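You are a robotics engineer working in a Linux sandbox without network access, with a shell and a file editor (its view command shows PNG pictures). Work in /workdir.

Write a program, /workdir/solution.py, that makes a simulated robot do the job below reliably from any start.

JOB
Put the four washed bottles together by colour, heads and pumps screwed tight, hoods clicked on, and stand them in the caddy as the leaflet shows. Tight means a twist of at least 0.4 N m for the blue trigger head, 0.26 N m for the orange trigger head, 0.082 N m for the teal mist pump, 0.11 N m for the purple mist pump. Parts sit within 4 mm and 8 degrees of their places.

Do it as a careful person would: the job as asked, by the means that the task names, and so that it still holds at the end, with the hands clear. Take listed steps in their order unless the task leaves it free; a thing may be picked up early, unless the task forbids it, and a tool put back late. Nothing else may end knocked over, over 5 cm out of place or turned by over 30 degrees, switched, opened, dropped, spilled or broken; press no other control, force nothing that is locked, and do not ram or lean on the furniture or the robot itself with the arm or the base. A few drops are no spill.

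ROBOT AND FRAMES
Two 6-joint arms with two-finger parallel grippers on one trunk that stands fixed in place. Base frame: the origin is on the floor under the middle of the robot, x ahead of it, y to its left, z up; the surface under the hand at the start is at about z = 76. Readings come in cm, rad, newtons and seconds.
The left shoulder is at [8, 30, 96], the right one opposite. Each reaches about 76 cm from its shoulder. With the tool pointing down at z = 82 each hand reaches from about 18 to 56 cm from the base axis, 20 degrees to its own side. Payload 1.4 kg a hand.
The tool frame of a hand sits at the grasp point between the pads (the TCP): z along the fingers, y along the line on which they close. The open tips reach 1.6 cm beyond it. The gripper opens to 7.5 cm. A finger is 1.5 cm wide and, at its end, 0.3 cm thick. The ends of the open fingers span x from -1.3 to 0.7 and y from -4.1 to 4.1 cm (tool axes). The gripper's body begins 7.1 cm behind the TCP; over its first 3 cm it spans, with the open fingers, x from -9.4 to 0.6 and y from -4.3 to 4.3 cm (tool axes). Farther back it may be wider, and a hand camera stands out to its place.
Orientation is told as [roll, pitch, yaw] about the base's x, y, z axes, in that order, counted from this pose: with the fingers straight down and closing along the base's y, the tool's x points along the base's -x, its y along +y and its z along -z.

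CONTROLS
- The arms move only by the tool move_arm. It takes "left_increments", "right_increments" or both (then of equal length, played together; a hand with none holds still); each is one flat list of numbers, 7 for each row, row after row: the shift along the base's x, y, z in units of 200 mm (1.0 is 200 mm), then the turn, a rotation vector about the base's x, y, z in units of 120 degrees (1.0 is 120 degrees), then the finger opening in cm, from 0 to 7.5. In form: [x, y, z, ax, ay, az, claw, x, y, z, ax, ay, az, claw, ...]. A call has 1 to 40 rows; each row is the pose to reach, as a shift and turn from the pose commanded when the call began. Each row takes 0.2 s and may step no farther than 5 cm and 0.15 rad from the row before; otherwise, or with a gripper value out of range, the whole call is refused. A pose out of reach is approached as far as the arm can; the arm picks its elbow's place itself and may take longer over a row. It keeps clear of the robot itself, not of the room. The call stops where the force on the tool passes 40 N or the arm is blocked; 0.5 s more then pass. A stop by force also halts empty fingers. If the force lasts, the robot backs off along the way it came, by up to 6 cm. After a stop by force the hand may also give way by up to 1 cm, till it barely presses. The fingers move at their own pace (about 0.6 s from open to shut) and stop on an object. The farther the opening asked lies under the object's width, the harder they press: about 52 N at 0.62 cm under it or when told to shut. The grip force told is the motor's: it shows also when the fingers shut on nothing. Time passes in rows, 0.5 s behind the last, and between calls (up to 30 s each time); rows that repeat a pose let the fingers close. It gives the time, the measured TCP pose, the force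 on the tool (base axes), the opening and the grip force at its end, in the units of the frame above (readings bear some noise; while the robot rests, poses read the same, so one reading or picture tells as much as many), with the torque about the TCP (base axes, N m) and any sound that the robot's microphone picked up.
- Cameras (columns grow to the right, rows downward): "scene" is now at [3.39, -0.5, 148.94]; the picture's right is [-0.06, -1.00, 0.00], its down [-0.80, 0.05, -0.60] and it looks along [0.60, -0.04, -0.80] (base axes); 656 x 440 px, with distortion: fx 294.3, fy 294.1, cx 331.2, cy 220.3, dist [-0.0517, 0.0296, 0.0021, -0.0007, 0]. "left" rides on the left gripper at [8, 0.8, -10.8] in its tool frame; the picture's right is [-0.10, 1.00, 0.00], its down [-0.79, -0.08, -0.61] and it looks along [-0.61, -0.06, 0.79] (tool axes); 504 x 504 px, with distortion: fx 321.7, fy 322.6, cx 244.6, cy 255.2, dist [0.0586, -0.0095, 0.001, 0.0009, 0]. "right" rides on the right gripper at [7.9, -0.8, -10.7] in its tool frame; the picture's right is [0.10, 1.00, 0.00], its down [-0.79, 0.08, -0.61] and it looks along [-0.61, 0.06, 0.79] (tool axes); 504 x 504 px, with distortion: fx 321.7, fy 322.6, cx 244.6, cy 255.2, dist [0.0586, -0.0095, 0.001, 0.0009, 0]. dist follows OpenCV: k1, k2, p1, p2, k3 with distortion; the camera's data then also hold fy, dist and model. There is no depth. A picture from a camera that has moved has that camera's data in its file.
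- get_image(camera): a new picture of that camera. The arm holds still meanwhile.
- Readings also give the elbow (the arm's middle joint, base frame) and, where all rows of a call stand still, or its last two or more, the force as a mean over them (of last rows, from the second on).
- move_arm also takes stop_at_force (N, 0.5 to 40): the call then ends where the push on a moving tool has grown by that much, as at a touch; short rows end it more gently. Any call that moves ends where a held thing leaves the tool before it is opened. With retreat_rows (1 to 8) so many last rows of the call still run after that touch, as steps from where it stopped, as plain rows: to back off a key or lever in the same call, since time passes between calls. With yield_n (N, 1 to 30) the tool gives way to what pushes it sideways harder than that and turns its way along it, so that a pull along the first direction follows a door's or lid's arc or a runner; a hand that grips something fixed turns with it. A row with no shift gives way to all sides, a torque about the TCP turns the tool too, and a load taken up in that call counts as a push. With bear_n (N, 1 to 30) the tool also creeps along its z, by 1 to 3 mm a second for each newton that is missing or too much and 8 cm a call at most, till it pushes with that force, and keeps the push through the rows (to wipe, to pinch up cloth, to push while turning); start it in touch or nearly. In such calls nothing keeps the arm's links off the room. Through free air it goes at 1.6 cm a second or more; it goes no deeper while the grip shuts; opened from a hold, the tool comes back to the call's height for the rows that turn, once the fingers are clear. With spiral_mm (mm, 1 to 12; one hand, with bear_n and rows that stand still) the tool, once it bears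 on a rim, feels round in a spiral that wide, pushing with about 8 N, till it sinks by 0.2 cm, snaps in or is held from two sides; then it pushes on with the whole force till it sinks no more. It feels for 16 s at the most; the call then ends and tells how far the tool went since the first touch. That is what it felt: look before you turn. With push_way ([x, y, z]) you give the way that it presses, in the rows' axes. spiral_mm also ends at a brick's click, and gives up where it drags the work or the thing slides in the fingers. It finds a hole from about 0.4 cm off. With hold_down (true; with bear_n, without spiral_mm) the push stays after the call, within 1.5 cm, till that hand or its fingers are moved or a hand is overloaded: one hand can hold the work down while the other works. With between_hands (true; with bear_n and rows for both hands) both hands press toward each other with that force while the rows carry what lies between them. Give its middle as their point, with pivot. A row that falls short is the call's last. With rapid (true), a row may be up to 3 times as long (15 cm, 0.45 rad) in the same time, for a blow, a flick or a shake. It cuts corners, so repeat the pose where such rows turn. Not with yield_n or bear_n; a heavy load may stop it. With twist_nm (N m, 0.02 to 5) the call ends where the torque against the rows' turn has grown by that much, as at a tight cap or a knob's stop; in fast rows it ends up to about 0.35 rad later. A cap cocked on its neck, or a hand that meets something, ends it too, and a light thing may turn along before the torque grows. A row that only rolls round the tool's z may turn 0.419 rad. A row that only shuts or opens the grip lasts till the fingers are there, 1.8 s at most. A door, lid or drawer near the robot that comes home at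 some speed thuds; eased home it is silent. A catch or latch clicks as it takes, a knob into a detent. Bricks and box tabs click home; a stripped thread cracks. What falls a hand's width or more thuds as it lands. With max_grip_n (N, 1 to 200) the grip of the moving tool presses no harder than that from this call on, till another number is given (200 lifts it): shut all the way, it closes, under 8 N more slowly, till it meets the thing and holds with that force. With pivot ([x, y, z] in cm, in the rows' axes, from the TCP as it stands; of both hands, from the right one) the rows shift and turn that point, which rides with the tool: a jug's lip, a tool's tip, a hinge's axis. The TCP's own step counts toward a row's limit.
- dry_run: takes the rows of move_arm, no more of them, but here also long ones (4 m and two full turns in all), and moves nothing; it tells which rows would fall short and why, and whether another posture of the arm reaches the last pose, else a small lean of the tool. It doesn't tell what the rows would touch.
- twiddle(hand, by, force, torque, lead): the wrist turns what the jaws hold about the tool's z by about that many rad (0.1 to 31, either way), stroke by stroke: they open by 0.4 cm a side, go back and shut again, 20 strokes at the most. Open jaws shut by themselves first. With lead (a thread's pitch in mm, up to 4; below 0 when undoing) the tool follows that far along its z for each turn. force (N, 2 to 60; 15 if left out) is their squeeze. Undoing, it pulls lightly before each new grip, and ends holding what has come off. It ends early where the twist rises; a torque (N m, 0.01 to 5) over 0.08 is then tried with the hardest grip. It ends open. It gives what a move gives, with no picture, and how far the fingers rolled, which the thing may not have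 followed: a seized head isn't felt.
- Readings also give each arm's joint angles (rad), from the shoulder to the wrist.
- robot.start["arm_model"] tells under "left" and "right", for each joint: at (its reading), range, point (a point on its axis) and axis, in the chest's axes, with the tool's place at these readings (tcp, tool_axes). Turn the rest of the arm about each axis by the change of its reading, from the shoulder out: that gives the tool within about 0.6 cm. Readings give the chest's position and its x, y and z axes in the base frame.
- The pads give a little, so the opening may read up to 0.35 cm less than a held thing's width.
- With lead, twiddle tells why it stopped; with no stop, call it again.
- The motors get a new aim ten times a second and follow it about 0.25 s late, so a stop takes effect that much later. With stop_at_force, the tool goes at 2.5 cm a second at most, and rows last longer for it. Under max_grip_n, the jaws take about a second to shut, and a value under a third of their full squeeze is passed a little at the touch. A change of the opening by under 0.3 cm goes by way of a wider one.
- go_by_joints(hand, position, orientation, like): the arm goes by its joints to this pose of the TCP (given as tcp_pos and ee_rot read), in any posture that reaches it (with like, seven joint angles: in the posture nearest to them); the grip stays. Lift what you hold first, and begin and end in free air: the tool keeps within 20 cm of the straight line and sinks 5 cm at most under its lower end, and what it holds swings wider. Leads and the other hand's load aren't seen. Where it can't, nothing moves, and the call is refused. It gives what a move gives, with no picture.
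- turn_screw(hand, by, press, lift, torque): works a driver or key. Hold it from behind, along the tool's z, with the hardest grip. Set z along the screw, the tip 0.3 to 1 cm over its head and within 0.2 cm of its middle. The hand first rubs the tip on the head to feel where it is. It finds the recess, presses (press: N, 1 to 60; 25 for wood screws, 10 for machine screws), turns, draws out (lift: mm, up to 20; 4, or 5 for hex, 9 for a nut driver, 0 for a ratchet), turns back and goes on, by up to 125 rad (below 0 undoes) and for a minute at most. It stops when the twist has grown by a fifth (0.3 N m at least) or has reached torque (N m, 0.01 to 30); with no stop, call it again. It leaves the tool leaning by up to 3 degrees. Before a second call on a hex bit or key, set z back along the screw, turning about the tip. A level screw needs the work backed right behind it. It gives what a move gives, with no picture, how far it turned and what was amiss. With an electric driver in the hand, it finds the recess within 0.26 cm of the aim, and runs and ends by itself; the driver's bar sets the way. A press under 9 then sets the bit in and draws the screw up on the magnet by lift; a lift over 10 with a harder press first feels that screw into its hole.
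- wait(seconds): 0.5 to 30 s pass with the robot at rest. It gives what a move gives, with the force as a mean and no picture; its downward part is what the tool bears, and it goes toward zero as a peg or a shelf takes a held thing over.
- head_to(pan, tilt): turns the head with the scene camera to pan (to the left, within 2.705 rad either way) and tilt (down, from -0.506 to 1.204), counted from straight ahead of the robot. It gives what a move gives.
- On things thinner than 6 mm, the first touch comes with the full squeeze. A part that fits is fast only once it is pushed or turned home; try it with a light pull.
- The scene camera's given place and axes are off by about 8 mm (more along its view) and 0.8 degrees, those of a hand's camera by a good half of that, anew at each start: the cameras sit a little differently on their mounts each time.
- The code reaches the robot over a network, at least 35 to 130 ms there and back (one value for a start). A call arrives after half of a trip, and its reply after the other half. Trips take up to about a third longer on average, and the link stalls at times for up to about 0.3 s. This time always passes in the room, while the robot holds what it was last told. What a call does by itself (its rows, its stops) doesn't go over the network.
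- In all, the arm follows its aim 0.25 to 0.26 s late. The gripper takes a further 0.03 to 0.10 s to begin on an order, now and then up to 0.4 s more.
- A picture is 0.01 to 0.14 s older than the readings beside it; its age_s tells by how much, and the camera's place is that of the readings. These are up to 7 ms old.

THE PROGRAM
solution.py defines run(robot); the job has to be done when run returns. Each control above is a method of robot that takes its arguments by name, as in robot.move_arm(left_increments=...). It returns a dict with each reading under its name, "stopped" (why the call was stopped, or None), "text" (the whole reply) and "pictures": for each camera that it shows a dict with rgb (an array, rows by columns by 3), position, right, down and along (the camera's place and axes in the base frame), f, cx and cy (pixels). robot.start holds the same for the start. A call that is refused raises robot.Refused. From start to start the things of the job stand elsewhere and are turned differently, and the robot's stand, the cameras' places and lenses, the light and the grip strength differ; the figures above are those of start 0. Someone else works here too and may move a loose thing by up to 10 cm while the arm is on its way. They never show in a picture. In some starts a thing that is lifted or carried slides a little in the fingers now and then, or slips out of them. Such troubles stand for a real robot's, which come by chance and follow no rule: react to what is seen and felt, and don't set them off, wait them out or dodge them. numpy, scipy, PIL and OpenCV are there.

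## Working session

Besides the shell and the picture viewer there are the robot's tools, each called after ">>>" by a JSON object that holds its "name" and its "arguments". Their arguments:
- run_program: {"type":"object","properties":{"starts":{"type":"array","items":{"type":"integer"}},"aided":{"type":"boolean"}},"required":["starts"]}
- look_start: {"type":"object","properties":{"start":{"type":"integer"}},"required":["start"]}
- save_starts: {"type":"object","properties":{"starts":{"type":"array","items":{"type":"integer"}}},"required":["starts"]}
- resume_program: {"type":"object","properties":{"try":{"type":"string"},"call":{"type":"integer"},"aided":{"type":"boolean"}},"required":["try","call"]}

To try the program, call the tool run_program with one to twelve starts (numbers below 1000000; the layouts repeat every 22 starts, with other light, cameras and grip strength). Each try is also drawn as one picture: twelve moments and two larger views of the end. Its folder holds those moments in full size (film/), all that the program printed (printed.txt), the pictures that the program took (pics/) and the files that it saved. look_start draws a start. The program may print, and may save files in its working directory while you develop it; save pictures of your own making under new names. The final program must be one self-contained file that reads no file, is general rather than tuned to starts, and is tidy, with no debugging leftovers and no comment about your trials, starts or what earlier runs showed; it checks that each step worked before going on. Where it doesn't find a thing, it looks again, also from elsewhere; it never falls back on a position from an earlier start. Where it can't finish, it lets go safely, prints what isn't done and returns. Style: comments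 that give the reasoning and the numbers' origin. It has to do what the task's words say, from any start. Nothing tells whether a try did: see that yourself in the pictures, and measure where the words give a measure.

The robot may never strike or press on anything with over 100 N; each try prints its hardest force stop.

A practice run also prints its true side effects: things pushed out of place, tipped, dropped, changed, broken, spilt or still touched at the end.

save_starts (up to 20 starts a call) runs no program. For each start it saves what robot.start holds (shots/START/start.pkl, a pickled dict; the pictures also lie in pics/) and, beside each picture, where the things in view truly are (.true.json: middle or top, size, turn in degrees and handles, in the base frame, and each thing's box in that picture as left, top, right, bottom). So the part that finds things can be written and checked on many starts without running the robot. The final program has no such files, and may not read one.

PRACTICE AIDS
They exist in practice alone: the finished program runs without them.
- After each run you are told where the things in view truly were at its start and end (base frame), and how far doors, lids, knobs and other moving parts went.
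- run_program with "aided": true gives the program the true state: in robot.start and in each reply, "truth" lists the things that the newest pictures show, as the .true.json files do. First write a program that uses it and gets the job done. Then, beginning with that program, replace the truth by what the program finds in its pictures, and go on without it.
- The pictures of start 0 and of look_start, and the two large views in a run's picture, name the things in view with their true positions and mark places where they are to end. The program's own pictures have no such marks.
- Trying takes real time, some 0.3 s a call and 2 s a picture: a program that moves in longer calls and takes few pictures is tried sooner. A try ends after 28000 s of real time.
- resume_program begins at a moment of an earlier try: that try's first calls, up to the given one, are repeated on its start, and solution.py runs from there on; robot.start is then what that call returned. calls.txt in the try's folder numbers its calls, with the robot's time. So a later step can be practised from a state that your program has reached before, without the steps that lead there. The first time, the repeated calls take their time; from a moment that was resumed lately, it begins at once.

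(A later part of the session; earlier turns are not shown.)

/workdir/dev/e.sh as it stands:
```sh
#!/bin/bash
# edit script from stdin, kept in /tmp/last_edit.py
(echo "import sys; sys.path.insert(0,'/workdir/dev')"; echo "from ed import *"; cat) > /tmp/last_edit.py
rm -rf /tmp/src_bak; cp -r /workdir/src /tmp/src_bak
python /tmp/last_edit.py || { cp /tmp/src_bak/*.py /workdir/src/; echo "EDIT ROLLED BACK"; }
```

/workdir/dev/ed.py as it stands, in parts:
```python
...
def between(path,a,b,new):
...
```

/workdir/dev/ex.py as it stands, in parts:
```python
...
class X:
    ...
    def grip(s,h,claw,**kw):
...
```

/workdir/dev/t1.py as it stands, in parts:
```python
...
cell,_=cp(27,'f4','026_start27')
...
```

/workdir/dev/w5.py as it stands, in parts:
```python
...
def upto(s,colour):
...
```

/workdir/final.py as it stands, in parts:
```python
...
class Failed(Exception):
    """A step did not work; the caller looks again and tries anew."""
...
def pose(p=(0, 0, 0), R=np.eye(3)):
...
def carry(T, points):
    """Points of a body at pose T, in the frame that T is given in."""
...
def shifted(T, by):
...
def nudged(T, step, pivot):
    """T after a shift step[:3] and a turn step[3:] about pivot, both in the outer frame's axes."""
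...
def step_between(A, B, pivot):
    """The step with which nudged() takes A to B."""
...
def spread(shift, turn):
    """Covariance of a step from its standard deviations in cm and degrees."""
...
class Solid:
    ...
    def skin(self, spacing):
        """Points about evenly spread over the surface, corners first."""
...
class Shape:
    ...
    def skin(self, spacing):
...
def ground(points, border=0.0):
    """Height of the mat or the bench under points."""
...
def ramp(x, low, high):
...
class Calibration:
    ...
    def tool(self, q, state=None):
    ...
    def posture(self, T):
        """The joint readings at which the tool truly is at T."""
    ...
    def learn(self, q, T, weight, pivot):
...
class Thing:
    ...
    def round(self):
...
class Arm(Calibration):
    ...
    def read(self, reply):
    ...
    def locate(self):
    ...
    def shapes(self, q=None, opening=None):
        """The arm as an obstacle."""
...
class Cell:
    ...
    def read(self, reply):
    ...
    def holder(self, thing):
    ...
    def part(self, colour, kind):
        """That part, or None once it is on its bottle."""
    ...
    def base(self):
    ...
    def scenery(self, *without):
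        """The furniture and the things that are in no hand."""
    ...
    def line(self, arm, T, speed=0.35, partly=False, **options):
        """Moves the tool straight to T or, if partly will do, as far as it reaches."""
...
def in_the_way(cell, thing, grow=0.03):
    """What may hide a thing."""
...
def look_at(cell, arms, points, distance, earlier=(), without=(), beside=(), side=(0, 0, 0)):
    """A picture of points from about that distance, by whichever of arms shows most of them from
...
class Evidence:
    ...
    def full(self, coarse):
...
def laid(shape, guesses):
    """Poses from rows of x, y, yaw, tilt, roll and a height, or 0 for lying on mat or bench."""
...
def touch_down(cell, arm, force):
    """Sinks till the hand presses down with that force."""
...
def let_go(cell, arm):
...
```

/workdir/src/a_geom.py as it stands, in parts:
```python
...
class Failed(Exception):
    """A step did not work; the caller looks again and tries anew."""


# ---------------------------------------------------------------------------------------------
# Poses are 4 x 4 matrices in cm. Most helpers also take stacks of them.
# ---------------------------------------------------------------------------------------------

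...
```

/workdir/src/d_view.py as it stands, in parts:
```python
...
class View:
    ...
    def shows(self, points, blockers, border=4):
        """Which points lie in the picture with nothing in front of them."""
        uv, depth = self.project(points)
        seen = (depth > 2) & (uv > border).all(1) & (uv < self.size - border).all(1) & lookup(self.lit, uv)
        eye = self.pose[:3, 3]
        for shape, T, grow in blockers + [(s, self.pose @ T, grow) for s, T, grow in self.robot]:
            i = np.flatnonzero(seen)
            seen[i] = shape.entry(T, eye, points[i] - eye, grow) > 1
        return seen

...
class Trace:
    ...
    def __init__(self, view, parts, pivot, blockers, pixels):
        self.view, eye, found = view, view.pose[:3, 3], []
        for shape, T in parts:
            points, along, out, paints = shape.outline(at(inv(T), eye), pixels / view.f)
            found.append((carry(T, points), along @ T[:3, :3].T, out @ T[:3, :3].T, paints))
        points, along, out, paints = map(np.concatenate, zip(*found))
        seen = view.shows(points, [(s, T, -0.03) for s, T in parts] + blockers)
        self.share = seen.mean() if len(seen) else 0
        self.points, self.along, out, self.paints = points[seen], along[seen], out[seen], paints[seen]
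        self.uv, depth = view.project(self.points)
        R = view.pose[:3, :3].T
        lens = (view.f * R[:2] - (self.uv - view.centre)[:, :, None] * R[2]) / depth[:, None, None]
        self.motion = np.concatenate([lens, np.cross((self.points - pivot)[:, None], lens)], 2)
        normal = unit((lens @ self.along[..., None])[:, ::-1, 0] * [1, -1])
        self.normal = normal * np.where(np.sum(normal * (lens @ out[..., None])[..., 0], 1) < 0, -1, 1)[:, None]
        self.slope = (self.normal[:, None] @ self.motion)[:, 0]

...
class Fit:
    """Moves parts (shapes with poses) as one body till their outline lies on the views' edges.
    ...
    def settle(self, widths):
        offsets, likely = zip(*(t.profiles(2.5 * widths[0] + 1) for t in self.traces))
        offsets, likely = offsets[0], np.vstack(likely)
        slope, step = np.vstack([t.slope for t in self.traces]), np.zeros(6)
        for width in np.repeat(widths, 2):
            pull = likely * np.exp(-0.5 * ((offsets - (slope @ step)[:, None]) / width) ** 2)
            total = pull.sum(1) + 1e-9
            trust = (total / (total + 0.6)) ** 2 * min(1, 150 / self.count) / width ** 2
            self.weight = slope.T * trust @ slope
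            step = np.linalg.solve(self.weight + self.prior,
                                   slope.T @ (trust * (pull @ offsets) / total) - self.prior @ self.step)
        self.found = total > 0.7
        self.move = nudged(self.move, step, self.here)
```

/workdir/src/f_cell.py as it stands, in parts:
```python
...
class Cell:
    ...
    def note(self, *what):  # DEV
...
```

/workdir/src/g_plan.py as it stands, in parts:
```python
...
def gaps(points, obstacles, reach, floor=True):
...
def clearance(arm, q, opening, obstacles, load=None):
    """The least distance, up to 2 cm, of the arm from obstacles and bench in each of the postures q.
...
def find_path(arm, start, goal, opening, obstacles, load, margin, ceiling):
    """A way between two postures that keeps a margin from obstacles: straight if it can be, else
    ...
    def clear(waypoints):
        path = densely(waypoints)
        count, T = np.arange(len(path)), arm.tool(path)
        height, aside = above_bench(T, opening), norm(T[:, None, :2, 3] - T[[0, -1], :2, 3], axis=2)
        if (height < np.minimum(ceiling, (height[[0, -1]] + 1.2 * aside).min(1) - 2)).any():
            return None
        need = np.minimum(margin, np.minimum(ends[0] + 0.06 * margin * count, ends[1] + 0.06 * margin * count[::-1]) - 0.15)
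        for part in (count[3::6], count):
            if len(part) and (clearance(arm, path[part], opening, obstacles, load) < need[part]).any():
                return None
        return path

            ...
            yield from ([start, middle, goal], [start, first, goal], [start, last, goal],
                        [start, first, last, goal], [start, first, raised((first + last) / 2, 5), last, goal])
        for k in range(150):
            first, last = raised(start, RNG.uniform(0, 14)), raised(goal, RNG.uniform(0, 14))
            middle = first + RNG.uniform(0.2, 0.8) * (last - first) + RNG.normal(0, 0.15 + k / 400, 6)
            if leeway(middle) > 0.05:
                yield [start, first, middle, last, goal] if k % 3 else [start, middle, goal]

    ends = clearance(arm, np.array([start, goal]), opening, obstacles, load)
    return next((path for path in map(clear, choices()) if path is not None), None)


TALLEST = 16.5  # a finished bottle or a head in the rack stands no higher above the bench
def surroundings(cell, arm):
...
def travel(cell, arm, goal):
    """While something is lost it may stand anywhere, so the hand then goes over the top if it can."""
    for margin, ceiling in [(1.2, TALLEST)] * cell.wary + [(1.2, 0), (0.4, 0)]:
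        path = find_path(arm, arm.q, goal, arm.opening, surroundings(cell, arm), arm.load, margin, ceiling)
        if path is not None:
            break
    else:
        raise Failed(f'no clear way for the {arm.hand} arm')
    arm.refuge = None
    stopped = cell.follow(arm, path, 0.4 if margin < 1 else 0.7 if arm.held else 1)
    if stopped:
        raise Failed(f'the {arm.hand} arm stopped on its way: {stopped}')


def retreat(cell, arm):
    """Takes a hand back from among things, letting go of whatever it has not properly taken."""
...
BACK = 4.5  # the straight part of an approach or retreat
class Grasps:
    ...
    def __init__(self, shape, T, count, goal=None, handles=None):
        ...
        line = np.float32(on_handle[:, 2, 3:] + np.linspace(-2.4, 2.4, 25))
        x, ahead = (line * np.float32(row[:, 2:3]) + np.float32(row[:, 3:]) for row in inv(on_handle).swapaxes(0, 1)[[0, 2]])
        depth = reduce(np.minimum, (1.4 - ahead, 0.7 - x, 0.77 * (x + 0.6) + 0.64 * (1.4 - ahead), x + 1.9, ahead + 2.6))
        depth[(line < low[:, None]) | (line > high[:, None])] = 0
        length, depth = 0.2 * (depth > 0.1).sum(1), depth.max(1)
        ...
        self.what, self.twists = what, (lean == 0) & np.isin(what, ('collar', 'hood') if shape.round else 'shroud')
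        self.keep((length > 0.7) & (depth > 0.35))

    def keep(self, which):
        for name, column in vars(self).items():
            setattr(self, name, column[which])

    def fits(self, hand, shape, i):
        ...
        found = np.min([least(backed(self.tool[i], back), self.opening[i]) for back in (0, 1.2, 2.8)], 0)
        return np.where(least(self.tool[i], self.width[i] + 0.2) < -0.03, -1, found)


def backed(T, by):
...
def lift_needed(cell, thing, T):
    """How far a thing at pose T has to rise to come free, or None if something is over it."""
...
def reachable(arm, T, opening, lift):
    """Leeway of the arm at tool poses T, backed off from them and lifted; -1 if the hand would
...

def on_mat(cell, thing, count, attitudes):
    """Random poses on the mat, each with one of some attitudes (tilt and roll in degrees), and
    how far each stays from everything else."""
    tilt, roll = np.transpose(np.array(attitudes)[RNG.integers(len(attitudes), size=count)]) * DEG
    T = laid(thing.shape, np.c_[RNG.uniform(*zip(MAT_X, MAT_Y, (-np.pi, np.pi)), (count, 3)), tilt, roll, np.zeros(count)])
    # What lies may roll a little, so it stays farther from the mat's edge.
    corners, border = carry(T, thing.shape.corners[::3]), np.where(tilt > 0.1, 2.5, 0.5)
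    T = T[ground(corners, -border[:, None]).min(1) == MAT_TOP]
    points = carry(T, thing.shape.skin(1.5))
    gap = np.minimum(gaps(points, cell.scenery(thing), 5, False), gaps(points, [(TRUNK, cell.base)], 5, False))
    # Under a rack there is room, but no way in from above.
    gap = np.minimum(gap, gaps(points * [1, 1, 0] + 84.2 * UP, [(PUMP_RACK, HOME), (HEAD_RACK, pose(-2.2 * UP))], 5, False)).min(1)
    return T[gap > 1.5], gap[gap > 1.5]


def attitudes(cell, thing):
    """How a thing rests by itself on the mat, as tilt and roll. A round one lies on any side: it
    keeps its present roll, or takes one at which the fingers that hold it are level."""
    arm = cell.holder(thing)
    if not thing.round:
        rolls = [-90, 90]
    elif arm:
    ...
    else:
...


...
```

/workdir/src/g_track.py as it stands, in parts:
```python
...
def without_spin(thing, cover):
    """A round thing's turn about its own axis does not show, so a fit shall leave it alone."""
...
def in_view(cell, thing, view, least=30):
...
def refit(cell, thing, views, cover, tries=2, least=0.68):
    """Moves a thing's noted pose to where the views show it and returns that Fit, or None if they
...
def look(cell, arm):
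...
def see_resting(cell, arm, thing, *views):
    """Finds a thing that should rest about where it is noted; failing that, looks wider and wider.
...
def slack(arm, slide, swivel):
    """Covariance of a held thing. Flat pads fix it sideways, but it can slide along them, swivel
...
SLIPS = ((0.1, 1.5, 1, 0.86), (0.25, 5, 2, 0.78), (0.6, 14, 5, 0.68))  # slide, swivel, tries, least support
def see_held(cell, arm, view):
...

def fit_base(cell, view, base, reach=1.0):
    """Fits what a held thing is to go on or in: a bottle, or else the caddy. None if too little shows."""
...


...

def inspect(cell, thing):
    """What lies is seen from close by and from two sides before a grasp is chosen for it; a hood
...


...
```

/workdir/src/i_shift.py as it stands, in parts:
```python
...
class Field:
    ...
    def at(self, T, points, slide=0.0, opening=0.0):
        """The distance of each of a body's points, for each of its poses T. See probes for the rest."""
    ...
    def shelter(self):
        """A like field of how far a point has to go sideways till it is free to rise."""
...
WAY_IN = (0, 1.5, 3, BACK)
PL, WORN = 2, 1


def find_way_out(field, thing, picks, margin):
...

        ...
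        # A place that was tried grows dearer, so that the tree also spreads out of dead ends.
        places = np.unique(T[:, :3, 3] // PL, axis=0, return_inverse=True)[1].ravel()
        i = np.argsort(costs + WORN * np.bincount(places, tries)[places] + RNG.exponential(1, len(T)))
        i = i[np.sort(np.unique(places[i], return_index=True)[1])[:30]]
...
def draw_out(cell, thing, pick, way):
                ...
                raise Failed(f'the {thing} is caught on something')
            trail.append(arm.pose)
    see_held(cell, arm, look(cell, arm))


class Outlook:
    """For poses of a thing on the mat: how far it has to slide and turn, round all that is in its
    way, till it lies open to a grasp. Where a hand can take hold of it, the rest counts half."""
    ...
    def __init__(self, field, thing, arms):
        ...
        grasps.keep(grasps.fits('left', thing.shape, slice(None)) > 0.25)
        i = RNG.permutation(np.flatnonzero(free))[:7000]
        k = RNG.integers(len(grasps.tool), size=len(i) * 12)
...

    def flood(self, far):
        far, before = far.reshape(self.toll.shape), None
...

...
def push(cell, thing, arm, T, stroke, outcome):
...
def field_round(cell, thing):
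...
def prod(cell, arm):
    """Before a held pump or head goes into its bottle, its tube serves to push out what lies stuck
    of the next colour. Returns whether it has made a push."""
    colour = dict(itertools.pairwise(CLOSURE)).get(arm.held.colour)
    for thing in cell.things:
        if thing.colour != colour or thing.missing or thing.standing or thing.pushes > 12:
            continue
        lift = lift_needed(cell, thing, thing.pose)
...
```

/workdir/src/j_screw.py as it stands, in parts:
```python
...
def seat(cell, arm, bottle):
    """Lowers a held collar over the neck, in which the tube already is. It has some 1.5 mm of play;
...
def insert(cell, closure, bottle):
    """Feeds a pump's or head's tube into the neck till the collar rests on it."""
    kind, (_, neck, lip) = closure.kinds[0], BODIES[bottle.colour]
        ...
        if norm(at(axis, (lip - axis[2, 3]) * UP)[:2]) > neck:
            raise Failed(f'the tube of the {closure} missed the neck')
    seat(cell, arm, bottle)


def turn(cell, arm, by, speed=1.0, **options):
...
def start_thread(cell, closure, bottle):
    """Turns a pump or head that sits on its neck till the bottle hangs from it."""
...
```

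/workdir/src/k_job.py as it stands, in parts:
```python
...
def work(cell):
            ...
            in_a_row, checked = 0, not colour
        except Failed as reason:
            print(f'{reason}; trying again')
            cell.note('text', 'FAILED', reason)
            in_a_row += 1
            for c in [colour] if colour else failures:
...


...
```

```bash
cd /workdir; dev/e.sh <<'EOF'
sub('i_shift.py', "T[:, :3, 3] // PL", "T[:, :3, 3] // 2.5")
sub('i_shift.py', "costs + WORN * np", "costs + 3 * np")
sub('i_shift.py', "\nPL, WORN = 2, 1", "")
sub('i_shift.py', '''            trail.append(arm.pose)
    see_held(cell, arm, look(cell, arm))
''', '''            trail.append(arm.pose)
    see_held(cell, arm, look(cell, arm))
    if not lift_needed(cell, thing, thing.pose):  # it has swivelled in the fingers
        touch_down(cell, arm, 3)
        let_go(cell, arm)
''')
# paths
sub('g_plan.py', '''        for part in (count[3::6], count):''', '''        for part in (count[3:-1:6], count[1:-1]):''')
sub('g_plan.py', '''    ends = clearance(arm, np.array([start, goal]), opening, obstacles, load)
''', '''    ends = clearance(arm, np.array([start, goal]), opening, obstacles, load).clip(0)
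''')
sub('g_plan.py', '''    for margin, ceiling in [(1.2, TALLEST)] * cell.wary + [(1.2, 0), (0.4, 0)]:
        path = find_path(arm, arm.q, goal, arm.opening, surroundings(cell, arm), arm.load, margin, ceiling)
        if path is not None:
            break
    else:
        raise''', '''    if arm.refuge is not None and norm((arm.refuge - arm.pose)[:3, 3]) > 1.5:
        retreat(cell, arm)
    around = arm.opening, surroundings(cell, arm), arm.load
    for margin, ceiling in [(1.2, TALLEST)] * cell.wary + [(1.2, 0), (0.4, 0)]:
        path = find_path(arm, arm.q, goal, *around, margin, ceiling)
        if path is not None:
            break
    else:
        if clearance(arm, arm.q[None], *around)[0] < 0:  # the next try starts from a little farther out
            cell.line(arm, shifted(backed(arm.pose, 1.5), UP), partly=True, stop_at_force=10)
        raise''')
sub('j_screw.py', '''            raise Failed(f'the tube of the {closure} missed the neck')
    seat(cell, arm, bottle)
''', '''            raise Failed(f'the tube of the {closure} missed the neck')
    seat(cell, arm, bottle)
    start_thread(cell, closure, bottle)
''')
sub('j_screw.py', '''    """Feeds a pump's or head's tube into the neck till the collar rests on it."""''', '''    """Feeds a pump's or head's tube into the neck till the collar rests on it, and starts the thread."""''')
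# sight
between('g_track.py', 'def fit_base', 'def inspect', '''def fit_base(cell, view, base, pivot):
    """Fits what a held thing is to go on or in: a bottle, or else the caddy. None if too little shows."""
    shape, T = (base.shape, base.pose) if base else (CADDY, HOME)
    blockers = [blocker for blocker in in_the_way(cell, base) if blocker[0] is not shape]
    fit = Fit([view], [(shape, T)], pivot, spread(0.2, 0.3), blockers, 3)
    cell.note('text', f'base n{fit.count} sup{fit.support:.2f}', fit.step)
    return fit if fit.count > 60 and fit.support > 0.7 else None


def sight(cell, arm, base, goal=None):
    """Finds exactly how a held thing stands to its base (see fit_base). One camera tells little
    along its line of sight, and a hand's own often does not show the base at all, so the other
    hand looks too. Given the tool's goal it goes where it sees well and is out of the way, else it
    looks from where it is. Returns whether the held thing showed."""
    thing, other, here = arm.held, cell.other(arm), arm.q
    views = [look(cell, arm)]
    seen = see_held(cell, arm, views[0])
    if not other.parked:
        views.append(look(cell, other))
    views = [v for v in views if (in_view(cell, base, v, 70) if base else fit_base(cell, v, None, thing.middle))]
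    if goal is not None and not other.held:
        low = carry(thing.pose, thing.shape.skin(1.2))
        points = np.vstack([low, low[low[:, 2] < low[:, 2].min() + 5] * [1, 1, 0] + (low[:, 2].min() - 2) * UP])
        beside = [part for T in (arm.pose, goal, backed(goal, BACK)) for part in arm.shapes(arm.posture(T), FULL_OPEN)]
        for _ in range(2 - len(views)):
            views += filter(None, [look_at(cell, [other], points, 23, views, [thing, base], beside)])
    if base and views:
        see_resting(cell, other if len(views) > 1 else arm, base, *views)
    elif base and goal is not None:  # the other hand cannot get there, so this one looks from aside
        aside = look_at(cell, [arm], carry(base.pose, base.shape.skin(1.2)), 19, without=[base])
        see_resting(cell, arm, base, *filter(None, [aside]))
        travel(cell, arm, here)
        arm.refuge = arm.pose
        return see_held(cell, arm, look(cell, arm))
    return compare(cell, arm, base, views) or seen


def compare(cell, arm, base, views):
    """Each view is tied to the base, so that the arms' errors cancel. What it then tells of the
    held thing counts by the weight of its fit, less what the tie leaves open."""
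    thing, start, pivot = arm.held, arm.held.pose, arm.held.middle
    doubt = 1.5 * arm.doubt(arm.q, pivot) + spread(0.08, 0.3)
    weight, pull, slips = np.zeros((6, 6)), np.zeros(6), []
    for view in views:
        tie = fit_base(cell, view, base, pivot)
        if not tie:
            continue
        view.pose = inv(tie.move) @ view.pose
        sure = np.linalg.inv(np.linalg.inv(tie.weight + tie.prior) + spread(0.03, 0.2))
        for slide, swivel, tries, least in SLIPS:
            fit = refit(cell, thing, [view], slack(arm, slide, swivel) + doubt, tries + 1, least - 0.06)
            if fit:
                share = sure @ np.linalg.inv(sure + fit.weight)
                weight += share @ fit.weight
                pull += share @ (fit.weight + fit.prior) @ step_between(start, thing.pose, pivot)
                thing.pose, slips = start, slips + [(slide, swivel)]
                break
    if slips:
        # Part of the difference is the arm's error, the rest lies in the grip.
        loose = slack(arm, *max(slips))
        cover = np.linalg.inv(weight + np.linalg.inv(without_spin(thing, loose + doubt)))
        seen = nudged(start, cover @ pull, pivot)
        cell.note('text', 'COMPARE', len(slips), max(slips), cover @ pull * [1, 1, 1, 57, 57, 57], np.sqrt(np.diag(cover)) * [1, 1, 1, 57, 57, 57])
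        arm.learn(arm.q, seen @ inv(arm.grip), np.linalg.inv(cover + loose + spread(0.1, 1)), pivot)
        arm.grip = inv(arm.tool(arm.q)) @ seen
        arm.locate()
    return bool(slips)


''')
# close range
sub('d_view.py', "seen = (depth > 2) &", "seen = (depth > 4.5) &")
sub('d_view.py', '''        R = view.pose[:3, :3].T
''', '''        self.coarse = np.clip(11 / depth, 1, 2)  # nearer than 11 cm, a pixel is finer than the models
        R = view.pose[:3, :3].T
''')
sub('d_view.py', '''        for width in np.repeat(widths, 2):
            pull = likely * np.exp(-0.5 * ((offsets - (slope @ step)[:, None]) / width) ** 2)
''', '''        for width in np.outer(np.repeat(widths, 2), np.concatenate([t.coarse for t in self.traces])):
            pull = likely * np.exp(-0.5 * ((offsets - (slope @ step)[:, None]) / width[:, None]) ** 2)
''')
sub('g_plan.py', '''        self.keep((length > 0.7) & (depth > 0.35))
''', '''        self.keep((length > 0.7) & (depth > 0.35))
        # The camera must neither touch the thing nor be blinded by it.
        off_camera = shape.gap(HOME, at(self.tool, MOUNT['left'][:3, 3] * [1, 0, 1]), 5)
        self.merit -= 5 - off_camera
        self.keep(off_camera > 3.2)
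''')
sub('g_plan.py', '''        return np.where(least(self.tool[i], self.width[i] + 0.2) < -0.03, -1, found)
''', '''        shut = np.minimum(*(least(backed(self.tool[i], back), self.width[i] + 0.2) for back in (0, -0.25)))
        return np.where(shut < -0.03, -1, found)
''')
between('g_plan.py', 'def on_mat', 'def attitudes', '''def on_mat(cell, thing, count, attitudes):
    """Random poses on the mat, each with one of some attitudes (tilt and roll in degrees), and
    how far each stays from everything else. For a held thing, only those that its arm reaches."""
    arm = cell.holder(thing)
    tries = count * (12 if arm else 1)
    tilt, roll = np.transpose(np.array(attitudes)[RNG.integers(len(attitudes), size=tries)]) * DEG
    places = RNG.uniform(*zip(MAT_X, MAT_Y, (-np.pi, np.pi)), (tries, 3))
    T = laid(thing.shape, np.c_[places, tilt, roll, np.zeros(tries)])
    if arm:
        T = T[np.argsort(reachable(arm, T @ inv(arm.grip), np.full(tries, arm.pick.opening), 3) < 0.05, stable=True)[:count]]
    # What lies may roll a little, so it stays farther from the mat's edge.
    border = np.where(T[:, 2, 2] < 0.99, 2.5 if thing.round else 1, 0.5)
    T = T[ground(carry(T, thing.shape.corners[::3]), -border[:, None]).min(1) == MAT_TOP]
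    points = carry(T, thing.shape.skin(1.5))
    gap = np.minimum(gaps(points, cell.scenery(thing), 5, False), gaps(points, [(TRUNK, cell.base)], 5, False))
    # Under a rack there is room, but no way in from above.
    gap = np.minimum(gap, gaps(points * [1, 1, 0] + 84.2 * UP, [(PUMP_RACK, HOME), (HEAD_RACK, pose(-2.2 * UP))], 5, False)).min(1)
    return T[gap > 1.5], gap[gap > 1.5]


''')
EOF
python -c "import numpy; print(numpy.__version__)"; sed -i 's/, stable=True)/, kind="stable")/; s/kind="stable"/kind='"'"'stable'"'"'/' src/g_plan.py; cd dev; python t1.py 2>&1 | tail -22
```

```text
2.3.5
 [-0.    0.98 -0.21 78.47]]
[[  1.     0.02  -0.09 -11.2 ]
 [  0.09  -0.21   0.97   9.62]
 [ -0.    -0.98  -0.21  78.53]
 [  0.     0.     0.     1.  ]]
[0.68 0.66 0.62 0.61 0.6  0.55 0.5  0.48 0.44 0.43 0.38 0.36]
[-1.74 -1.59 -0.54 -1.1  -1.77 -1.04]
[[-8.38  4.95 80.17]
 [-9.04  3.75 80.17]
 [-9.44 -5.43 80.17]
 [-8.34 -0.25 80.17]
 [-7.99  4.44 80.17]
 [-8.38  1.74 80.17]]
[[0.39 0.91 1.52 0.62 0.85 1.37]
 [0.37 0.85 1.64 0.54 0.86 1.4 ]
 [0.15 0.67 1.99 0.34 0.87 1.44]
 [0.28 0.91 1.52 0.76 0.85 1.16]
 [0.37 0.86 1.61 0.52 0.86 1.46]
 [0.32 0.78 1.78 0.4  0.87 1.51]]
[[-0.25  0.96  0.11]
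 [ 0.77  0.12  0.63]
 [ 0.59  0.24 -0.77]]
```

```bash
cd /workdir; cat dev/w9.py; cat dev/w5.py
```

```text
# offline: prod with the previous colour's closure, then free
from w5 import *
import w5
from top import topview
IM=[]
def fake_push2(cell,thing,arm,T,stroke,out):
    d=out@inv(thing.pose); tip=at(T,pushing_tip(arm))
    print('   PUSH',arm.hand,'stick' if arm.held else 'fingers','tip',tip.round(1),'z',T[:3,2],'stroke',stroke[:2].round(1),'->',at(out,thing.shape.centre).round(1),f'turn{np.degrees(np.arctan2(d[1,0],d[0,0])):.0f}',f'{time.time()-T0[0]:.0f}s',flush=True); T0[0]=time.time()
    xs,ys,sc=(-12,19),(-48,-8),8
    im=topview(FURNITURE+[(TRAY,TRAY_POSE)]+cell.loose(arm.held),xs,ys,sc,[(thing.shape,out)]); px=lambda p:(int((ys[1]-p[1])*sc),int((xs[1]-p[0])*sc))
    cv2.arrowedLine(im,px(tip),px(tip+stroke),(0,0,255),2); cv2.line(im,px(tip),px(T[:3,3]),(255,0,255),1); IM.append(label(im,CUR[0]))
    n=RNG.normal(size=6)*[.3,.3,0,0,0,.08]*(NOISE); thing.pose=nudged(out,n,at(out,thing.shape.centre)); thing.pushes+=1
NOISE=0; CUR=['']
lib.push=fake_push2; lib.inspect=lambda *a:None
Cell.note=lambda s,*a:print('     ',*np.round(a[2:],1)) if a[1]=='OUTLOOK' else None
def hold(cell,t):
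    arm=cell.arms['right']; arm.held=t; k=t.kinds[0]
    arm.grip=inv(pose([0,0,.7 if k=='pump' else 4.4])@TOOL_DOWN); arm.opening=2.3 if k=='pump' else 1.7; arm.locate(); return arm
if __name__=='__main__':
  for a in sys.argv[1:]:
    s,c=a.split(':'); order=list(CLOSURE); k=[x[0] for x in order].index(c); CUR[0]=a
    cell=upto(s,order[k-1]); b=cell.part(order[k-1],'body'); b.pose=stations(cell,b)[0][0]
    arm=hold(cell,cell.part(order[k-1],CLOSURE[order[k-1]])); print(a,flush=True); T0[0]=time.time()
    while prod(cell,arm): pass
    print(f'   prod over {time.time()-T0[0]:.0f}s')
    arm.held=None; finish(cell,order[k-1])
    for t in cell.things:
        if t.colour==order[k] and not t.standing: free(cell,t,s)
  if IM: grid(IM[:20],4,os.environ.get('OUT','/workdir/v/a.png'))
# offline: free every thing that has no route
from w1 import *
import lib
def fix(cell):
    for t in cell.things: t.missing=False
    for a in cell.arms.values(): a.pick=a.refuge=None; a.q=PARKED.copy(); a.locate()
    cell.wary=False; cell.heard=''
    return cell
class Done(Exception): pass
T0=[0]
def fake_draw(cell,thing,pick,way):
    print('   DRAW',desc(pick,thing.pose),'way',[(T[:3,3]-(thing.pose@pick.tool)[:3,3]).round(1).tolist()+[round(np.degrees(norm(rotvec(T[:3,:3]@(thing.pose@pick.tool)[:3,:3].T))))] for T in way],f'{time.time()-T0[0]:.0f}s'); raise Done
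def fake_push(cell,thing,arm,T,stroke,out):
    d=out@inv(thing.pose)
    print('   PUSH',arm.hand,'tip',at(T,[0,0,1.4]).round(1),'z',T[:3,2],'stroke',stroke[:2].round(1),'->',at(out,thing.shape.centre).round(1),f'turn{np.degrees(np.arctan2(d[1,0],d[0,0])):.0f}',f'{time.time()-T0[0]:.0f}s')
    thing.pose=out
lib.draw_out,lib.push=fake_draw,fake_push
def finish(cell,c):
    b=cell.part(c,'body')
    for t in [t for t in cell.things if t.colour==c and t is not b]: b.kinds+=t.kinds; cell.things.remove(t)
    b.tight=True; b.pose=place_in_caddy(b)
def upto(s,colour):
    cell=fix(cp(int(s))[0])
    for c in CLOSURE:
        if c[0]==colour[0]: return cell
        finish(cell,c)
def free(cell,t,s):
    for k in range(7):
        T0[0]=time.time()
        lift=lift_needed(cell,t,t.pose)
        if lift and find_transfer(cell,t,lift,stopovers(cell,t)):
            if k: print('   free')
            break
        if not k: print(s,t,t.middle.round(1),t.pose[:3,2],flush=True)
        try: work_free(cell,t)
        except Done: break
        except Failed as e: print('   FAILED',e,f'{time.time()-T0[0]:.0f}s'); break
if __name__=='__main__':
  for a in sys.argv[1:]:
    s,*cs=a.split(':')
    for c in CLOSURE:
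        if cs and c[0] not in cs[0]: continue
        cell=upto(s,c)
        for t in cell.things:
            if t.colour==c and not t.standing: free(cell,t,s)
```

```bash
cd /workdir; dev/e.sh <<'EOF'
between('i_shift.py', '''        i = RNG.permutation(np.flatnonzero(free))[:7000]''', '''    def flood(self''', '''        # Random grasps at random poses, most of them near by. Neighbours pool their trials.
        near = free * np.exp(-np.hypot(x, y) / 6)
        i, k = RNG.choice(len(T), 120000, p=near / near.sum()), RNG.integers(len(grasps.tool), size=120000)
        works = np.max([field.arm(arm, T[i] @ grasps.tool[k], grasps.opening[k], 0.35, WAY_IN) for arm in arms], 0) > 0.35
        self.toll = np.where(free, 0, 12.0).reshape(len(span), -1, 36)
        hits, trials = (ndimage.gaussian_filter(np.bincount(i, w, len(T)).reshape(self.toll.shape), 0.8, mode='wrap').ravel()
                        for w in (works, np.ones(len(i))))
        ease, far = free * ramp(hits / (trials + 0.5), 0.01, 0.06), np.full(len(T), 99.0)
        for i in np.array_split(np.flatnonzero(ease == 1), 40):
            far[i[field.shelter.at(T[i], skin).max(1) == 0]] = 0
        self.far = self.flood(self.flood(far) * (1 - ease / 2)).reshape(self.toll.shape)

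''')
sub('i_shift.py', '''    of the next colour. Returns whether it has made a push."""
    colour = dict(itertools.pairwise(CLOSURE)).get(arm.held.colour)
    for thing in cell.things:
        if thing.colour != colour or thing.missing or thing.standing or thing.pushes > 12:
''', '''    of the next colour, or of one that had to be put off. Returns whether it has made a push."""
    colours = list(CLOSURE)[:list(CLOSURE).index(arm.held.colour) + 2]
    for thing in cell.things:
        if thing.colour not in colours or thing is arm.held or thing.missing or thing.standing or thing.pushes > 15:
''')
EOF
cat > dev/t4.py <<'EOF'
from w5 import *
for s,c in ((1,'blue'),(0,'orange'),(6,'blue'),(5,'blue')):
    cell=upto(s,c); t=cell.part(c,'head'); field=field_round(cell,t)
    P=nudged(t.pose,np.array([[0,0,0,0,0,0],[2,0,0,0,0,0],[-2,0,0,0,0,0],[0,2,0,0,0,0],[0,-2,0,0,0,0],[0,0,0,0,0,.4],[0,0,0,0,0,-.4]]),t.middle)
    for k in range(3):
        t0=time.time(); o=Outlook(field,t,cell.arms.values()); print(s,c,o(P).round(1),f'{time.time()-t0:.1f}s')
EOF
cd dev; python t4.py
```

```text
1 blue [12.4 13.6 10.4 26.1 11.  12.2 12.7] 2.2s
1 blue [12.2 13.9 10.2 25.9 11.4 12.6 12.5] 1.6s
1 blue [12.2 13.8 10.2 26.2 11.3 12.5 12.9] 1.6s
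0 orange [16.5 39.8 25.1 15.8 29.4 15.5 17.5] 3.4s
0 orange [17.2 40.6 25.9 16.4 30.  16.4 18.2] 3.6s
0 orange [17.1 40.5 25.1 16.2 30.  16.5 17.9] 2.8s
6 blue [12.5 15.1 10.5 13.4 24.8 12.  12.9] 4.4s
6 blue [12.5 15.2 10.5 13.3 24.7 12.  13. ] 4.3s
6 blue [12.7 15.6 10.7 13.5 24.9 12.2 13.3] 4.4s
5 blue [14.1 13.6 14.  16.1 12.1 14.1 13.4] 2.3s
5 blue [12.5 12.5 12.4 14.5 10.5 13.2 11.9] 2.3s
5 blue [12.2 12.6 12.5 14.2 10.2 12.9 11.5] 2.6s
```

```bash
cd /workdir/dev; sed -i 's/^NOISE=0;/NOISE=float(os.environ.get("NOISE",0));/' w9.py; (NOISE=1 OUT=/workdir/v/a.png timeout 560 python w9.py 1:b 0:o 5:b 6:b 2:o > /tmp/a0.txt 2>&1 &  NOISE=1 OUT=/workdir/v/b.png timeout 560 python w9.py 7:b 3:o 8:b 10:o 1:o > /tmp/a1.txt 2>&1; wait); cut -c1-170 /tmp/a0.txt /tmp/a1.txt
```

```text
1:b
      13.0 11.8 1.0
   PUSH right stick tip [  5.9 -18.2  79.1] z [ 0.54  0.22 -0.81] stroke [-0.5 -4. ] -> [  6.5 -23.   78. ] turn29 6s
      9.8 8.1 1.0
   PUSH right stick tip [  5.7 -21.1  79. ] z [ 0.55 -0.06 -0.84] stroke [-0.6 -9. ] -> [  5.4 -29.7  78. ] turn40 7s
   prod over 3s
1 blue head [  5.2 -30.   78. ] [ 0.26  0.94 -0.2 ]
   DRAW right tube m3.8 op+2.2 z-5.0 | tilt37 az-6 p[  2.9 -36.9  80.1] lw0.86 way [[-2.6, -0.1, 3.8, 5], [-2.3, 3.7, 9.0, 33], [-7.7, -1.3, 10.1, 54]] 4s
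0:o
      17.6 15.4 1.0
   PUSH right stick tip [ 13.5 -36.3  78.4] z [ 0.53  0.63 -0.57] stroke [-1.1  3.9] -> [ 10.1 -30.7  78.6] turn30 10s
      12.9 12.8 1.0
   PUSH right stick tip [  5.3 -25.5  77.9] z [ 0.4  -0.05 -0.91] stroke [-4.4 -7.8] -> [ 10.  -30.9  78.6] turn51 10s
   prod over 3s
0 orange head [ 10.2 -30.5  78.6] [0.97 0.22 0.03]
   DRAW right tube m1.6 op+0.6 z-7.9 | tilt52 az40 p[ -0.  -33.   78.6] lw0.70 way [[-5.6, -0.2, 1.5, 13], [-6.1, -2.1, 2.0, 19], [-10.3, -3.6, 4.0, 19], [-12.2, -3.5, 3.
5:b
      12.2 7.5 1.0
   PUSH right stick tip [  1.5 -16.   77.8] z [ 0.18  0.02 -0.98] stroke [ 0.3 -8. ] -> [ -0.2 -26.6  78.1] turn-45 8s
   prod over 7s
5 blue head [ -0.6 -26.4  78.1] [ 0.12  0.97 -0.21]
   DRAW right tube m4.5 op+2.2 z-4.4 | tilt25 az-1 p[ -1.6 -33.1  79.9] lw0.76 way [[1.5, 0.3, 2.4, 0], [3.1, -5.1, 3.1, 0], [4.4, -6.1, 1.9, 10], [0.0, -7.1, 2.9, 26], [
6:b
      12.5 11.8 1.0
   PUSH right stick tip [  1.6 -22.3  79.2] z [ 0.07  0.01 -1.  ] stroke [-2.2 -2.1] -> [ -2.9 -25.2  78.2] turn1 13s
      10.1 8.4 1.0
   PUSH right stick tip [ -3.  -22.9  77.3] z [ 0.74 -0.09 -0.66] stroke [-4.3 -2.6] -> [ -5.8 -25.6  78.2] turn41 11s
   prod over 3s
6 blue head [ -5.6 -25.8  78.2] [-0.61 -0.74 -0.27]
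   DRAW right nozzle m3.4 op+0.9 z4.7 | tilt24 az-1 p[-10.6 -24.7  78.6] lw0.74 way [[-1.4, 0.5, 0.8, 2], [-5.8, 0.7, 0.6, 21], [-10.6, 0.9, 0.8, 22]] 2s
2:o
   prod over 3s
2 orange head [ 11.8 -28.8  77.8] [ 0.92  0.23 -0.33]
   DRAW right tube m2.8 op+0.9 z-7.7 | tilt72 az32 p[  2.4 -31.1  81.2] lw0.39 way [[-1.4, -0.8, 4.6, 10], [-7.4, 1.4, 5.3, 9], [-10.3, -1.1, 6.9, 11], [-13.5, -4.9, 8.3,
7:b
   prod over 2s
7 blue head [  4.5 -25.7  78.1] [ 0.13 -0.97 -0.22]
   DRAW right tube m2.4 op+0.6 z-8.1 | tilt10 az-58 p[  3.1 -15.5  81. ] lw0.58 way [[0.2, 3.7, 5.8, 19], [-0.8, -5.4, 10.1, 53], [0.4, -2.0, 10.3, 98]] 3s
3:o
      14.5 11.9 1.0
   PUSH right stick tip [ 13.2 -35.7  78.5] z [ 0.16 -0.34 -0.93] stroke [-0.9  5.9] -> [  9.4 -29.5  78.2] turn41 9s
      9.5 9.7 3.0
   PUSH right stick tip [ 10.  -28.1  78. ] z [ 0.77 -0.06 -0.63] stroke [-1.5 -1.3] -> [  8.9 -30.9  78.2] turn16 9s
      8.2 9.6 15.0
   PUSH right stick tip [  9.4 -33.5  79.1] z [ 0.88  0.07 -0.46] stroke [-1.3  1.5] -> [  9.1 -30.3  78.2] turn8 16s
   prod over 3s
3 orange head [  9.1 -30.4  78.2] [ 0.91  0.42 -0.01]
   DRAW right tube m2.6 op+2.2 z-8.8 | tilt34 az26 p[ -1.2 -35.1  78.9] lw0.89 way [[-4.2, -2.6, 7.8, 29], [-3.8, -6.3, 9.8, 31], [-9.9, -6.1, 12.9, 29]] 3s
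8:b
      12.4 12.9 5.0
   PUSH right stick tip [  1.1 -23.6  78.8] z [ 0.18 -0.02 -0.98] stroke [-1.5 -1.3] -> [ -2.9 -24.1  78. ] turn-8 10s
      12.4 12.7 3.0
   PUSH right stick tip [ -3.  -26.8  77.6] z [ 0.79  0.2  -0.58] stroke [-3.3  2.3] -> [ -3.8 -23.3  78. ] turn-36 9s
   prod over 4s
8 blue head [ -3.8 -23.   78. ] [-0.64  0.74 -0.22]
   DRAW right tube m2.4 op+1.4 z-7.4 | tilt63 az30 p[  2.5 -30.4  80.3] lw0.62 way [[-0.8, -10.4, 4.8, 58], [0.0, -5.9, 5.9, 63], [-4.3, -10.0, 8.3, 56]] 3s
10:o
   prod over 2s
10 orange head [ 11.6 -37.7  78.7] [ 0.41 -0.9   0.17]
   DRAW right nozzle m4.1 op+1.4 z4.7 | tilt48 az16 p[  7.9 -41.6  79.8] lw0.77 way [[2.7, 0.0, 5.3, 0], [-0.0, -2.9, 2.6, 14]] 3s
1:o
   prod over 0s
```

```bash
cd /workdir; dev/e.sh <<'EOF'
sub('k_job.py', '''        except Failed as reason:
            print(f'{reason}; trying again')
            cell.note('text', 'FAILED', reason)
''', '''        except SETBACKS as reason:
            print(f'{reason}; trying again')
            cell.note('failed', reason)
''')
sub('k_job.py', '''    except Failed as reason:
        print(reason)
''', '''    except SETBACKS as reason:
        print(reason)
''')
sub('a_geom.py', '''    """A step did not work; the caller looks again and tries anew."""
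''', '''    """A step did not work; the caller looks again and tries anew."""


# The planners draw random samples. One that comes up empty or singular has failed like any step.
SETBACKS = (Failed, IndexError, ValueError)
''')
EOF
grep -n "FAILED\|def note\|kind *==\|what\[0\]" dev/drv.py | head -20; cat solution.py; python dev/undefined.py
```

```text
30:def note(self,what,*args):
36:        if args[0]=='FAILED':
import sys
sys.path.insert(0,'/workdir/dev')
from drv import *
CAP.update(t=2300,fails=7)
run=main(lib.run)
unused local centre lathe
unused local sides lathe
unused local half_width slab
unused local zs plate
unused local grow entry
unused local spacing skin
unused local side finger
unused local T fingers
unused local opening fingers
unused local z model
unused local hidden model
unused local shapes __init__
unused local parts trace
unused local without loose
unused local stops follow
unused local base find_kit
unused local side probes
unused local elbow limb_clearance
unused local handles __init__
unused local opening room
unused local width room
unused local name genexpr
unused local grow in_the_way
unused local count first_guesses
unused local start way_out
unused local what work
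unused globals {'finger', 'run'}
long lines 10
```

```bash
cd /workdir; sed -n 1,200p dev/drv.py
```

```text
# development driver: logging, overlays, checkpoints
import lib
from lib import *
import traceback,contextlib
LOG=None
CAP=dict(t=1100,fails=7,steps=999,until=None)
class Stop(BaseException): pass
def P(*a):
    print(*a,file=LOG,flush=True)
class Logged:
    def __init__(s,robot,n=0): s.r=robot; s.start=robot.start; s.Refused=robot.Refused; s.n=n; s.truth={}; s.keep(robot.start); s.npic=0; s.t0=None
    def keep(s,r):
        for o in r.get('truth') or []: s.truth[o['name']]=o
    def __getattr__(s,name):
        f=getattr(s.r,name)
        def call(**k):
            r=f(**k); s.n+=1; s.keep(r)
            if r.get('t') is not None:
                if s.t0 is None: s.t0=r['t']
                if r['t']-s.t0>CAP['t']: raise Stop('time cap')
            if name=='get_image': s.npic+=1; P(f' #{s.n} pic {k["camera"]}'); return r
            hs=[h for h in SIDE if h+'_increments' in k or k.get('hand')==h]
            o={a:b for a,b in k.items() if 'incr' not in a}
            ex=[l for l in r['text'].split('\n') if not l.startswith(('left_','right_','chest','head pan','t:','left joints','right joints'))]
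            P(f" #{s.n} t{r.get('t')} {name if name!='move_arm' else ''}",*[f"{h[0]} n{len(k.get(h+'_increments',[]))//7} p{r[h+'_tcp_pos']} F{r[h+'_ft_force']} T{r[h+'_torque']} o{r[h+'_opening']}/{r[h+'_grip_force']}" for h in hs],o or '',ex or '', 'STOP '+r['stopped'] if r.get('stopped') else '')
            return r
        return call
NF=[0,0,0]
START=int(os.getcwd().split('start')[-1]) if 'start' in os.getcwd() else 0
def note(self,what,*args):
    if what=='text':
        P('  ',*args)
        if args[0]=='STEP':
            NF[1]+=1; P(f'   cpu {time.process_time():.0f}'); checkpoint(self,f's{NF[1]}',reply={k:v for k,v in self.reply.items() if k!='pictures'})
            if NF[1]>CAP['steps'] or CAP['until'] and CAP['until'](self,args[1]): raise Stop('step cap')
        if args[0]=='FAILED':
            NF[2]+=1; checkpoint(self,f'f{NF[2]}',reply={k:v for k,v in self.reply.items() if k!='pictures'})
            if NF[2]>=CAP['fails']: raise Stop('failure cap')
        return
    if what=='pick': return P('   PICK',args[0],desc(args[1],args[0].pose),*args[2:])
    thing,views,fit=args
    NF[0]+=1; T=fit.move@thing.pose
    st=step_between(thing.pose,T,thing.middle); tr=''
    if self.robot.truth:
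        try:
            o=self.robot.truth[NAMES[thing.kinds[0]](thing.colour)]; sh=model(thing.colour,thing.kinds[:1],False)
            tr=f"TRUE err{at(T,(sh.low+sh.high)/2)-at(inv(kit_true(START)),o['centre'])} tilt{o.get('tilt')}"
        except KeyError: pass
    P(f'  fit{NF[0]} {thing} n{fit.count} sup{fit.support:.2f} d{st[:3]} r{(st[3:]/DEG).round(1)} -> {T[:3,3]} ax{T[:3,2]}',tr)
    ims=[]
    for v in views[:4]:
        uv,d=v.project(thing.middle[None]); w=float(np.clip(v.f/d[0]*(np.ptp(thing.shape.corners[:,2])+4),60,400)); sc=400/w
        try: im=overlay(v,[(thing.shape,T)],sc,(uv[0,0]-w/2,uv[0,1]-w/2,w,w),px=4)
        except Exception: continue
        if im.size: ims.append(label(im,f'{NF[0]} #{self.robot.n} {thing} {fit.support:.2f}'))
    os.makedirs('fits',exist_ok=True)
    try: grid(ims,len(ims),f'fits/{NF[0]:03d}.jpg')
    except Exception: pass
Cell.note=note
def checkpoint(cell,name,**extra):
    st={k:v for k,v in vars(cell).items() if k not in('robot','reply','views')}
    pickle.dump((cell.robot.n,st,extra),open(f'cp_{name}.pkl','wb')); P(f'CHECKPOINT {name} call {cell.robot.n}')
def restore(robot,run,name):
    n,st,extra=pickle.load(open(f'/workdir/runs/{run}/cp_{name}.pkl','rb'))
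    robot.n=n; cell=Cell(robot); vars(cell).update(st); cell.read(robot.start if 'left_opening' in robot.start else extra['reply']); return cell,extra
def main(work):
    def run(robot):
        global LOG
        LOG=open('log.txt','w'); t=time.process_time()
        try: work(Logged(robot))
        except Stop as e: P('STOPPED',e); print('dev stop:',e)
        except Exception: P(traceback.format_exc()); print(traceback.format_exc()[-600:])
        import resource; P('cpu',time.process_time()-t,'MB',resource.getrusage(resource.RUSAGE_SELF).ru_maxrss//1024)
    return run
def from_truth(cell):
    tr=cell.robot.truth; c=tr['purple mist pump']['centre']; K=pose([round((c[0]+4-44.5)/5)*5+44.5,round((c[1]+27)/5)*5,0]); cell.K=K
    for c in CLOSURE:
        for k in ('body',CLOSURE[c])+(('hood',) if CLOSURE[c]=='pump' else ()):
            t=Thing(c,k); o=tr[NAMES[k](c)]; cell.things.append(t)
            if o.get('tilt',9)<2: t.pose=upright_pose(o,k,K)
def tru(cell,*things):
    for c,k in things:
        o=cell.robot.truth[NAMES[k](c)]; P('   TRUE',c,k,at(inv(cell.K),o['centre']),'yaw',o['yaw'],'tilt',o['tilt'],o['foot_top_z'])
```

```bash
cd /workdir; python - <<'EOF'
s=open('dev/drv.py').read()
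s=s.replace("""def note(self,what,*args):
""","""def note(self,what,*args):
    if what=='failed':
        if not isinstance(args[0],Failed): P('BUG',traceback.format_exc()); print('BUG',traceback.format_exc()[-400:])
        what,args='text',('FAILED',args[0])
""")
open('dev/drv.py','w').write(s)
EOF
cd dev; timeout 300 python w2.py 4 2>&1 | tail -8
```

```text
start 4
   teal pump  right collar m5.8 op+0.6 z1.7 | tilt52 az46 p[ -4.4 -20.4  86.2] lw0.79 -> tilt52 az71 p[-7.7 25.7 86.5] lw0.52 3.4s
   teal hood  right hood m7.9 op+2.2 z1.0 | tilt19 az171 p[-19.4 -12.4  78. ] lw0.63 -> tilt69 az86 p[-7.6 25.5 86.9] lw0.66 1.8s
   blue head  right shroud m6.5 op+2.2 z3.9 | tilt65 az1 p[  5.8 -20.   90.5] lw0.87 -> tilt65 az92 p[-13.3  30.6  91.4] lw0.54 1.8s
   orange head STOP right tube m15.0 op+0.6 z-3.4 | tilt44 az-11 p[ 22.5 -44.9  79.1] lw0.24 -> tilt44 az17 p[-11.7 -27.6  79.1] lw0.34 3.4s
   orange head  right collar m6.7 op+0.6 z0.6 | tilt16 az126 p[-11.5 -31.6  78.8] lw0.60 -> tilt88 az96 p[-13.8  31.7  88.1] lw0.65 2.9s
   orange bottle  right shroud m5.6 op+2.2 z13.9 | tilt68 az15 p[-13.3  32.2  90.5] lw0.26 -> tilt68 az90 p[ 0.  -9.6 91.3] lw0.27 0.8s
```

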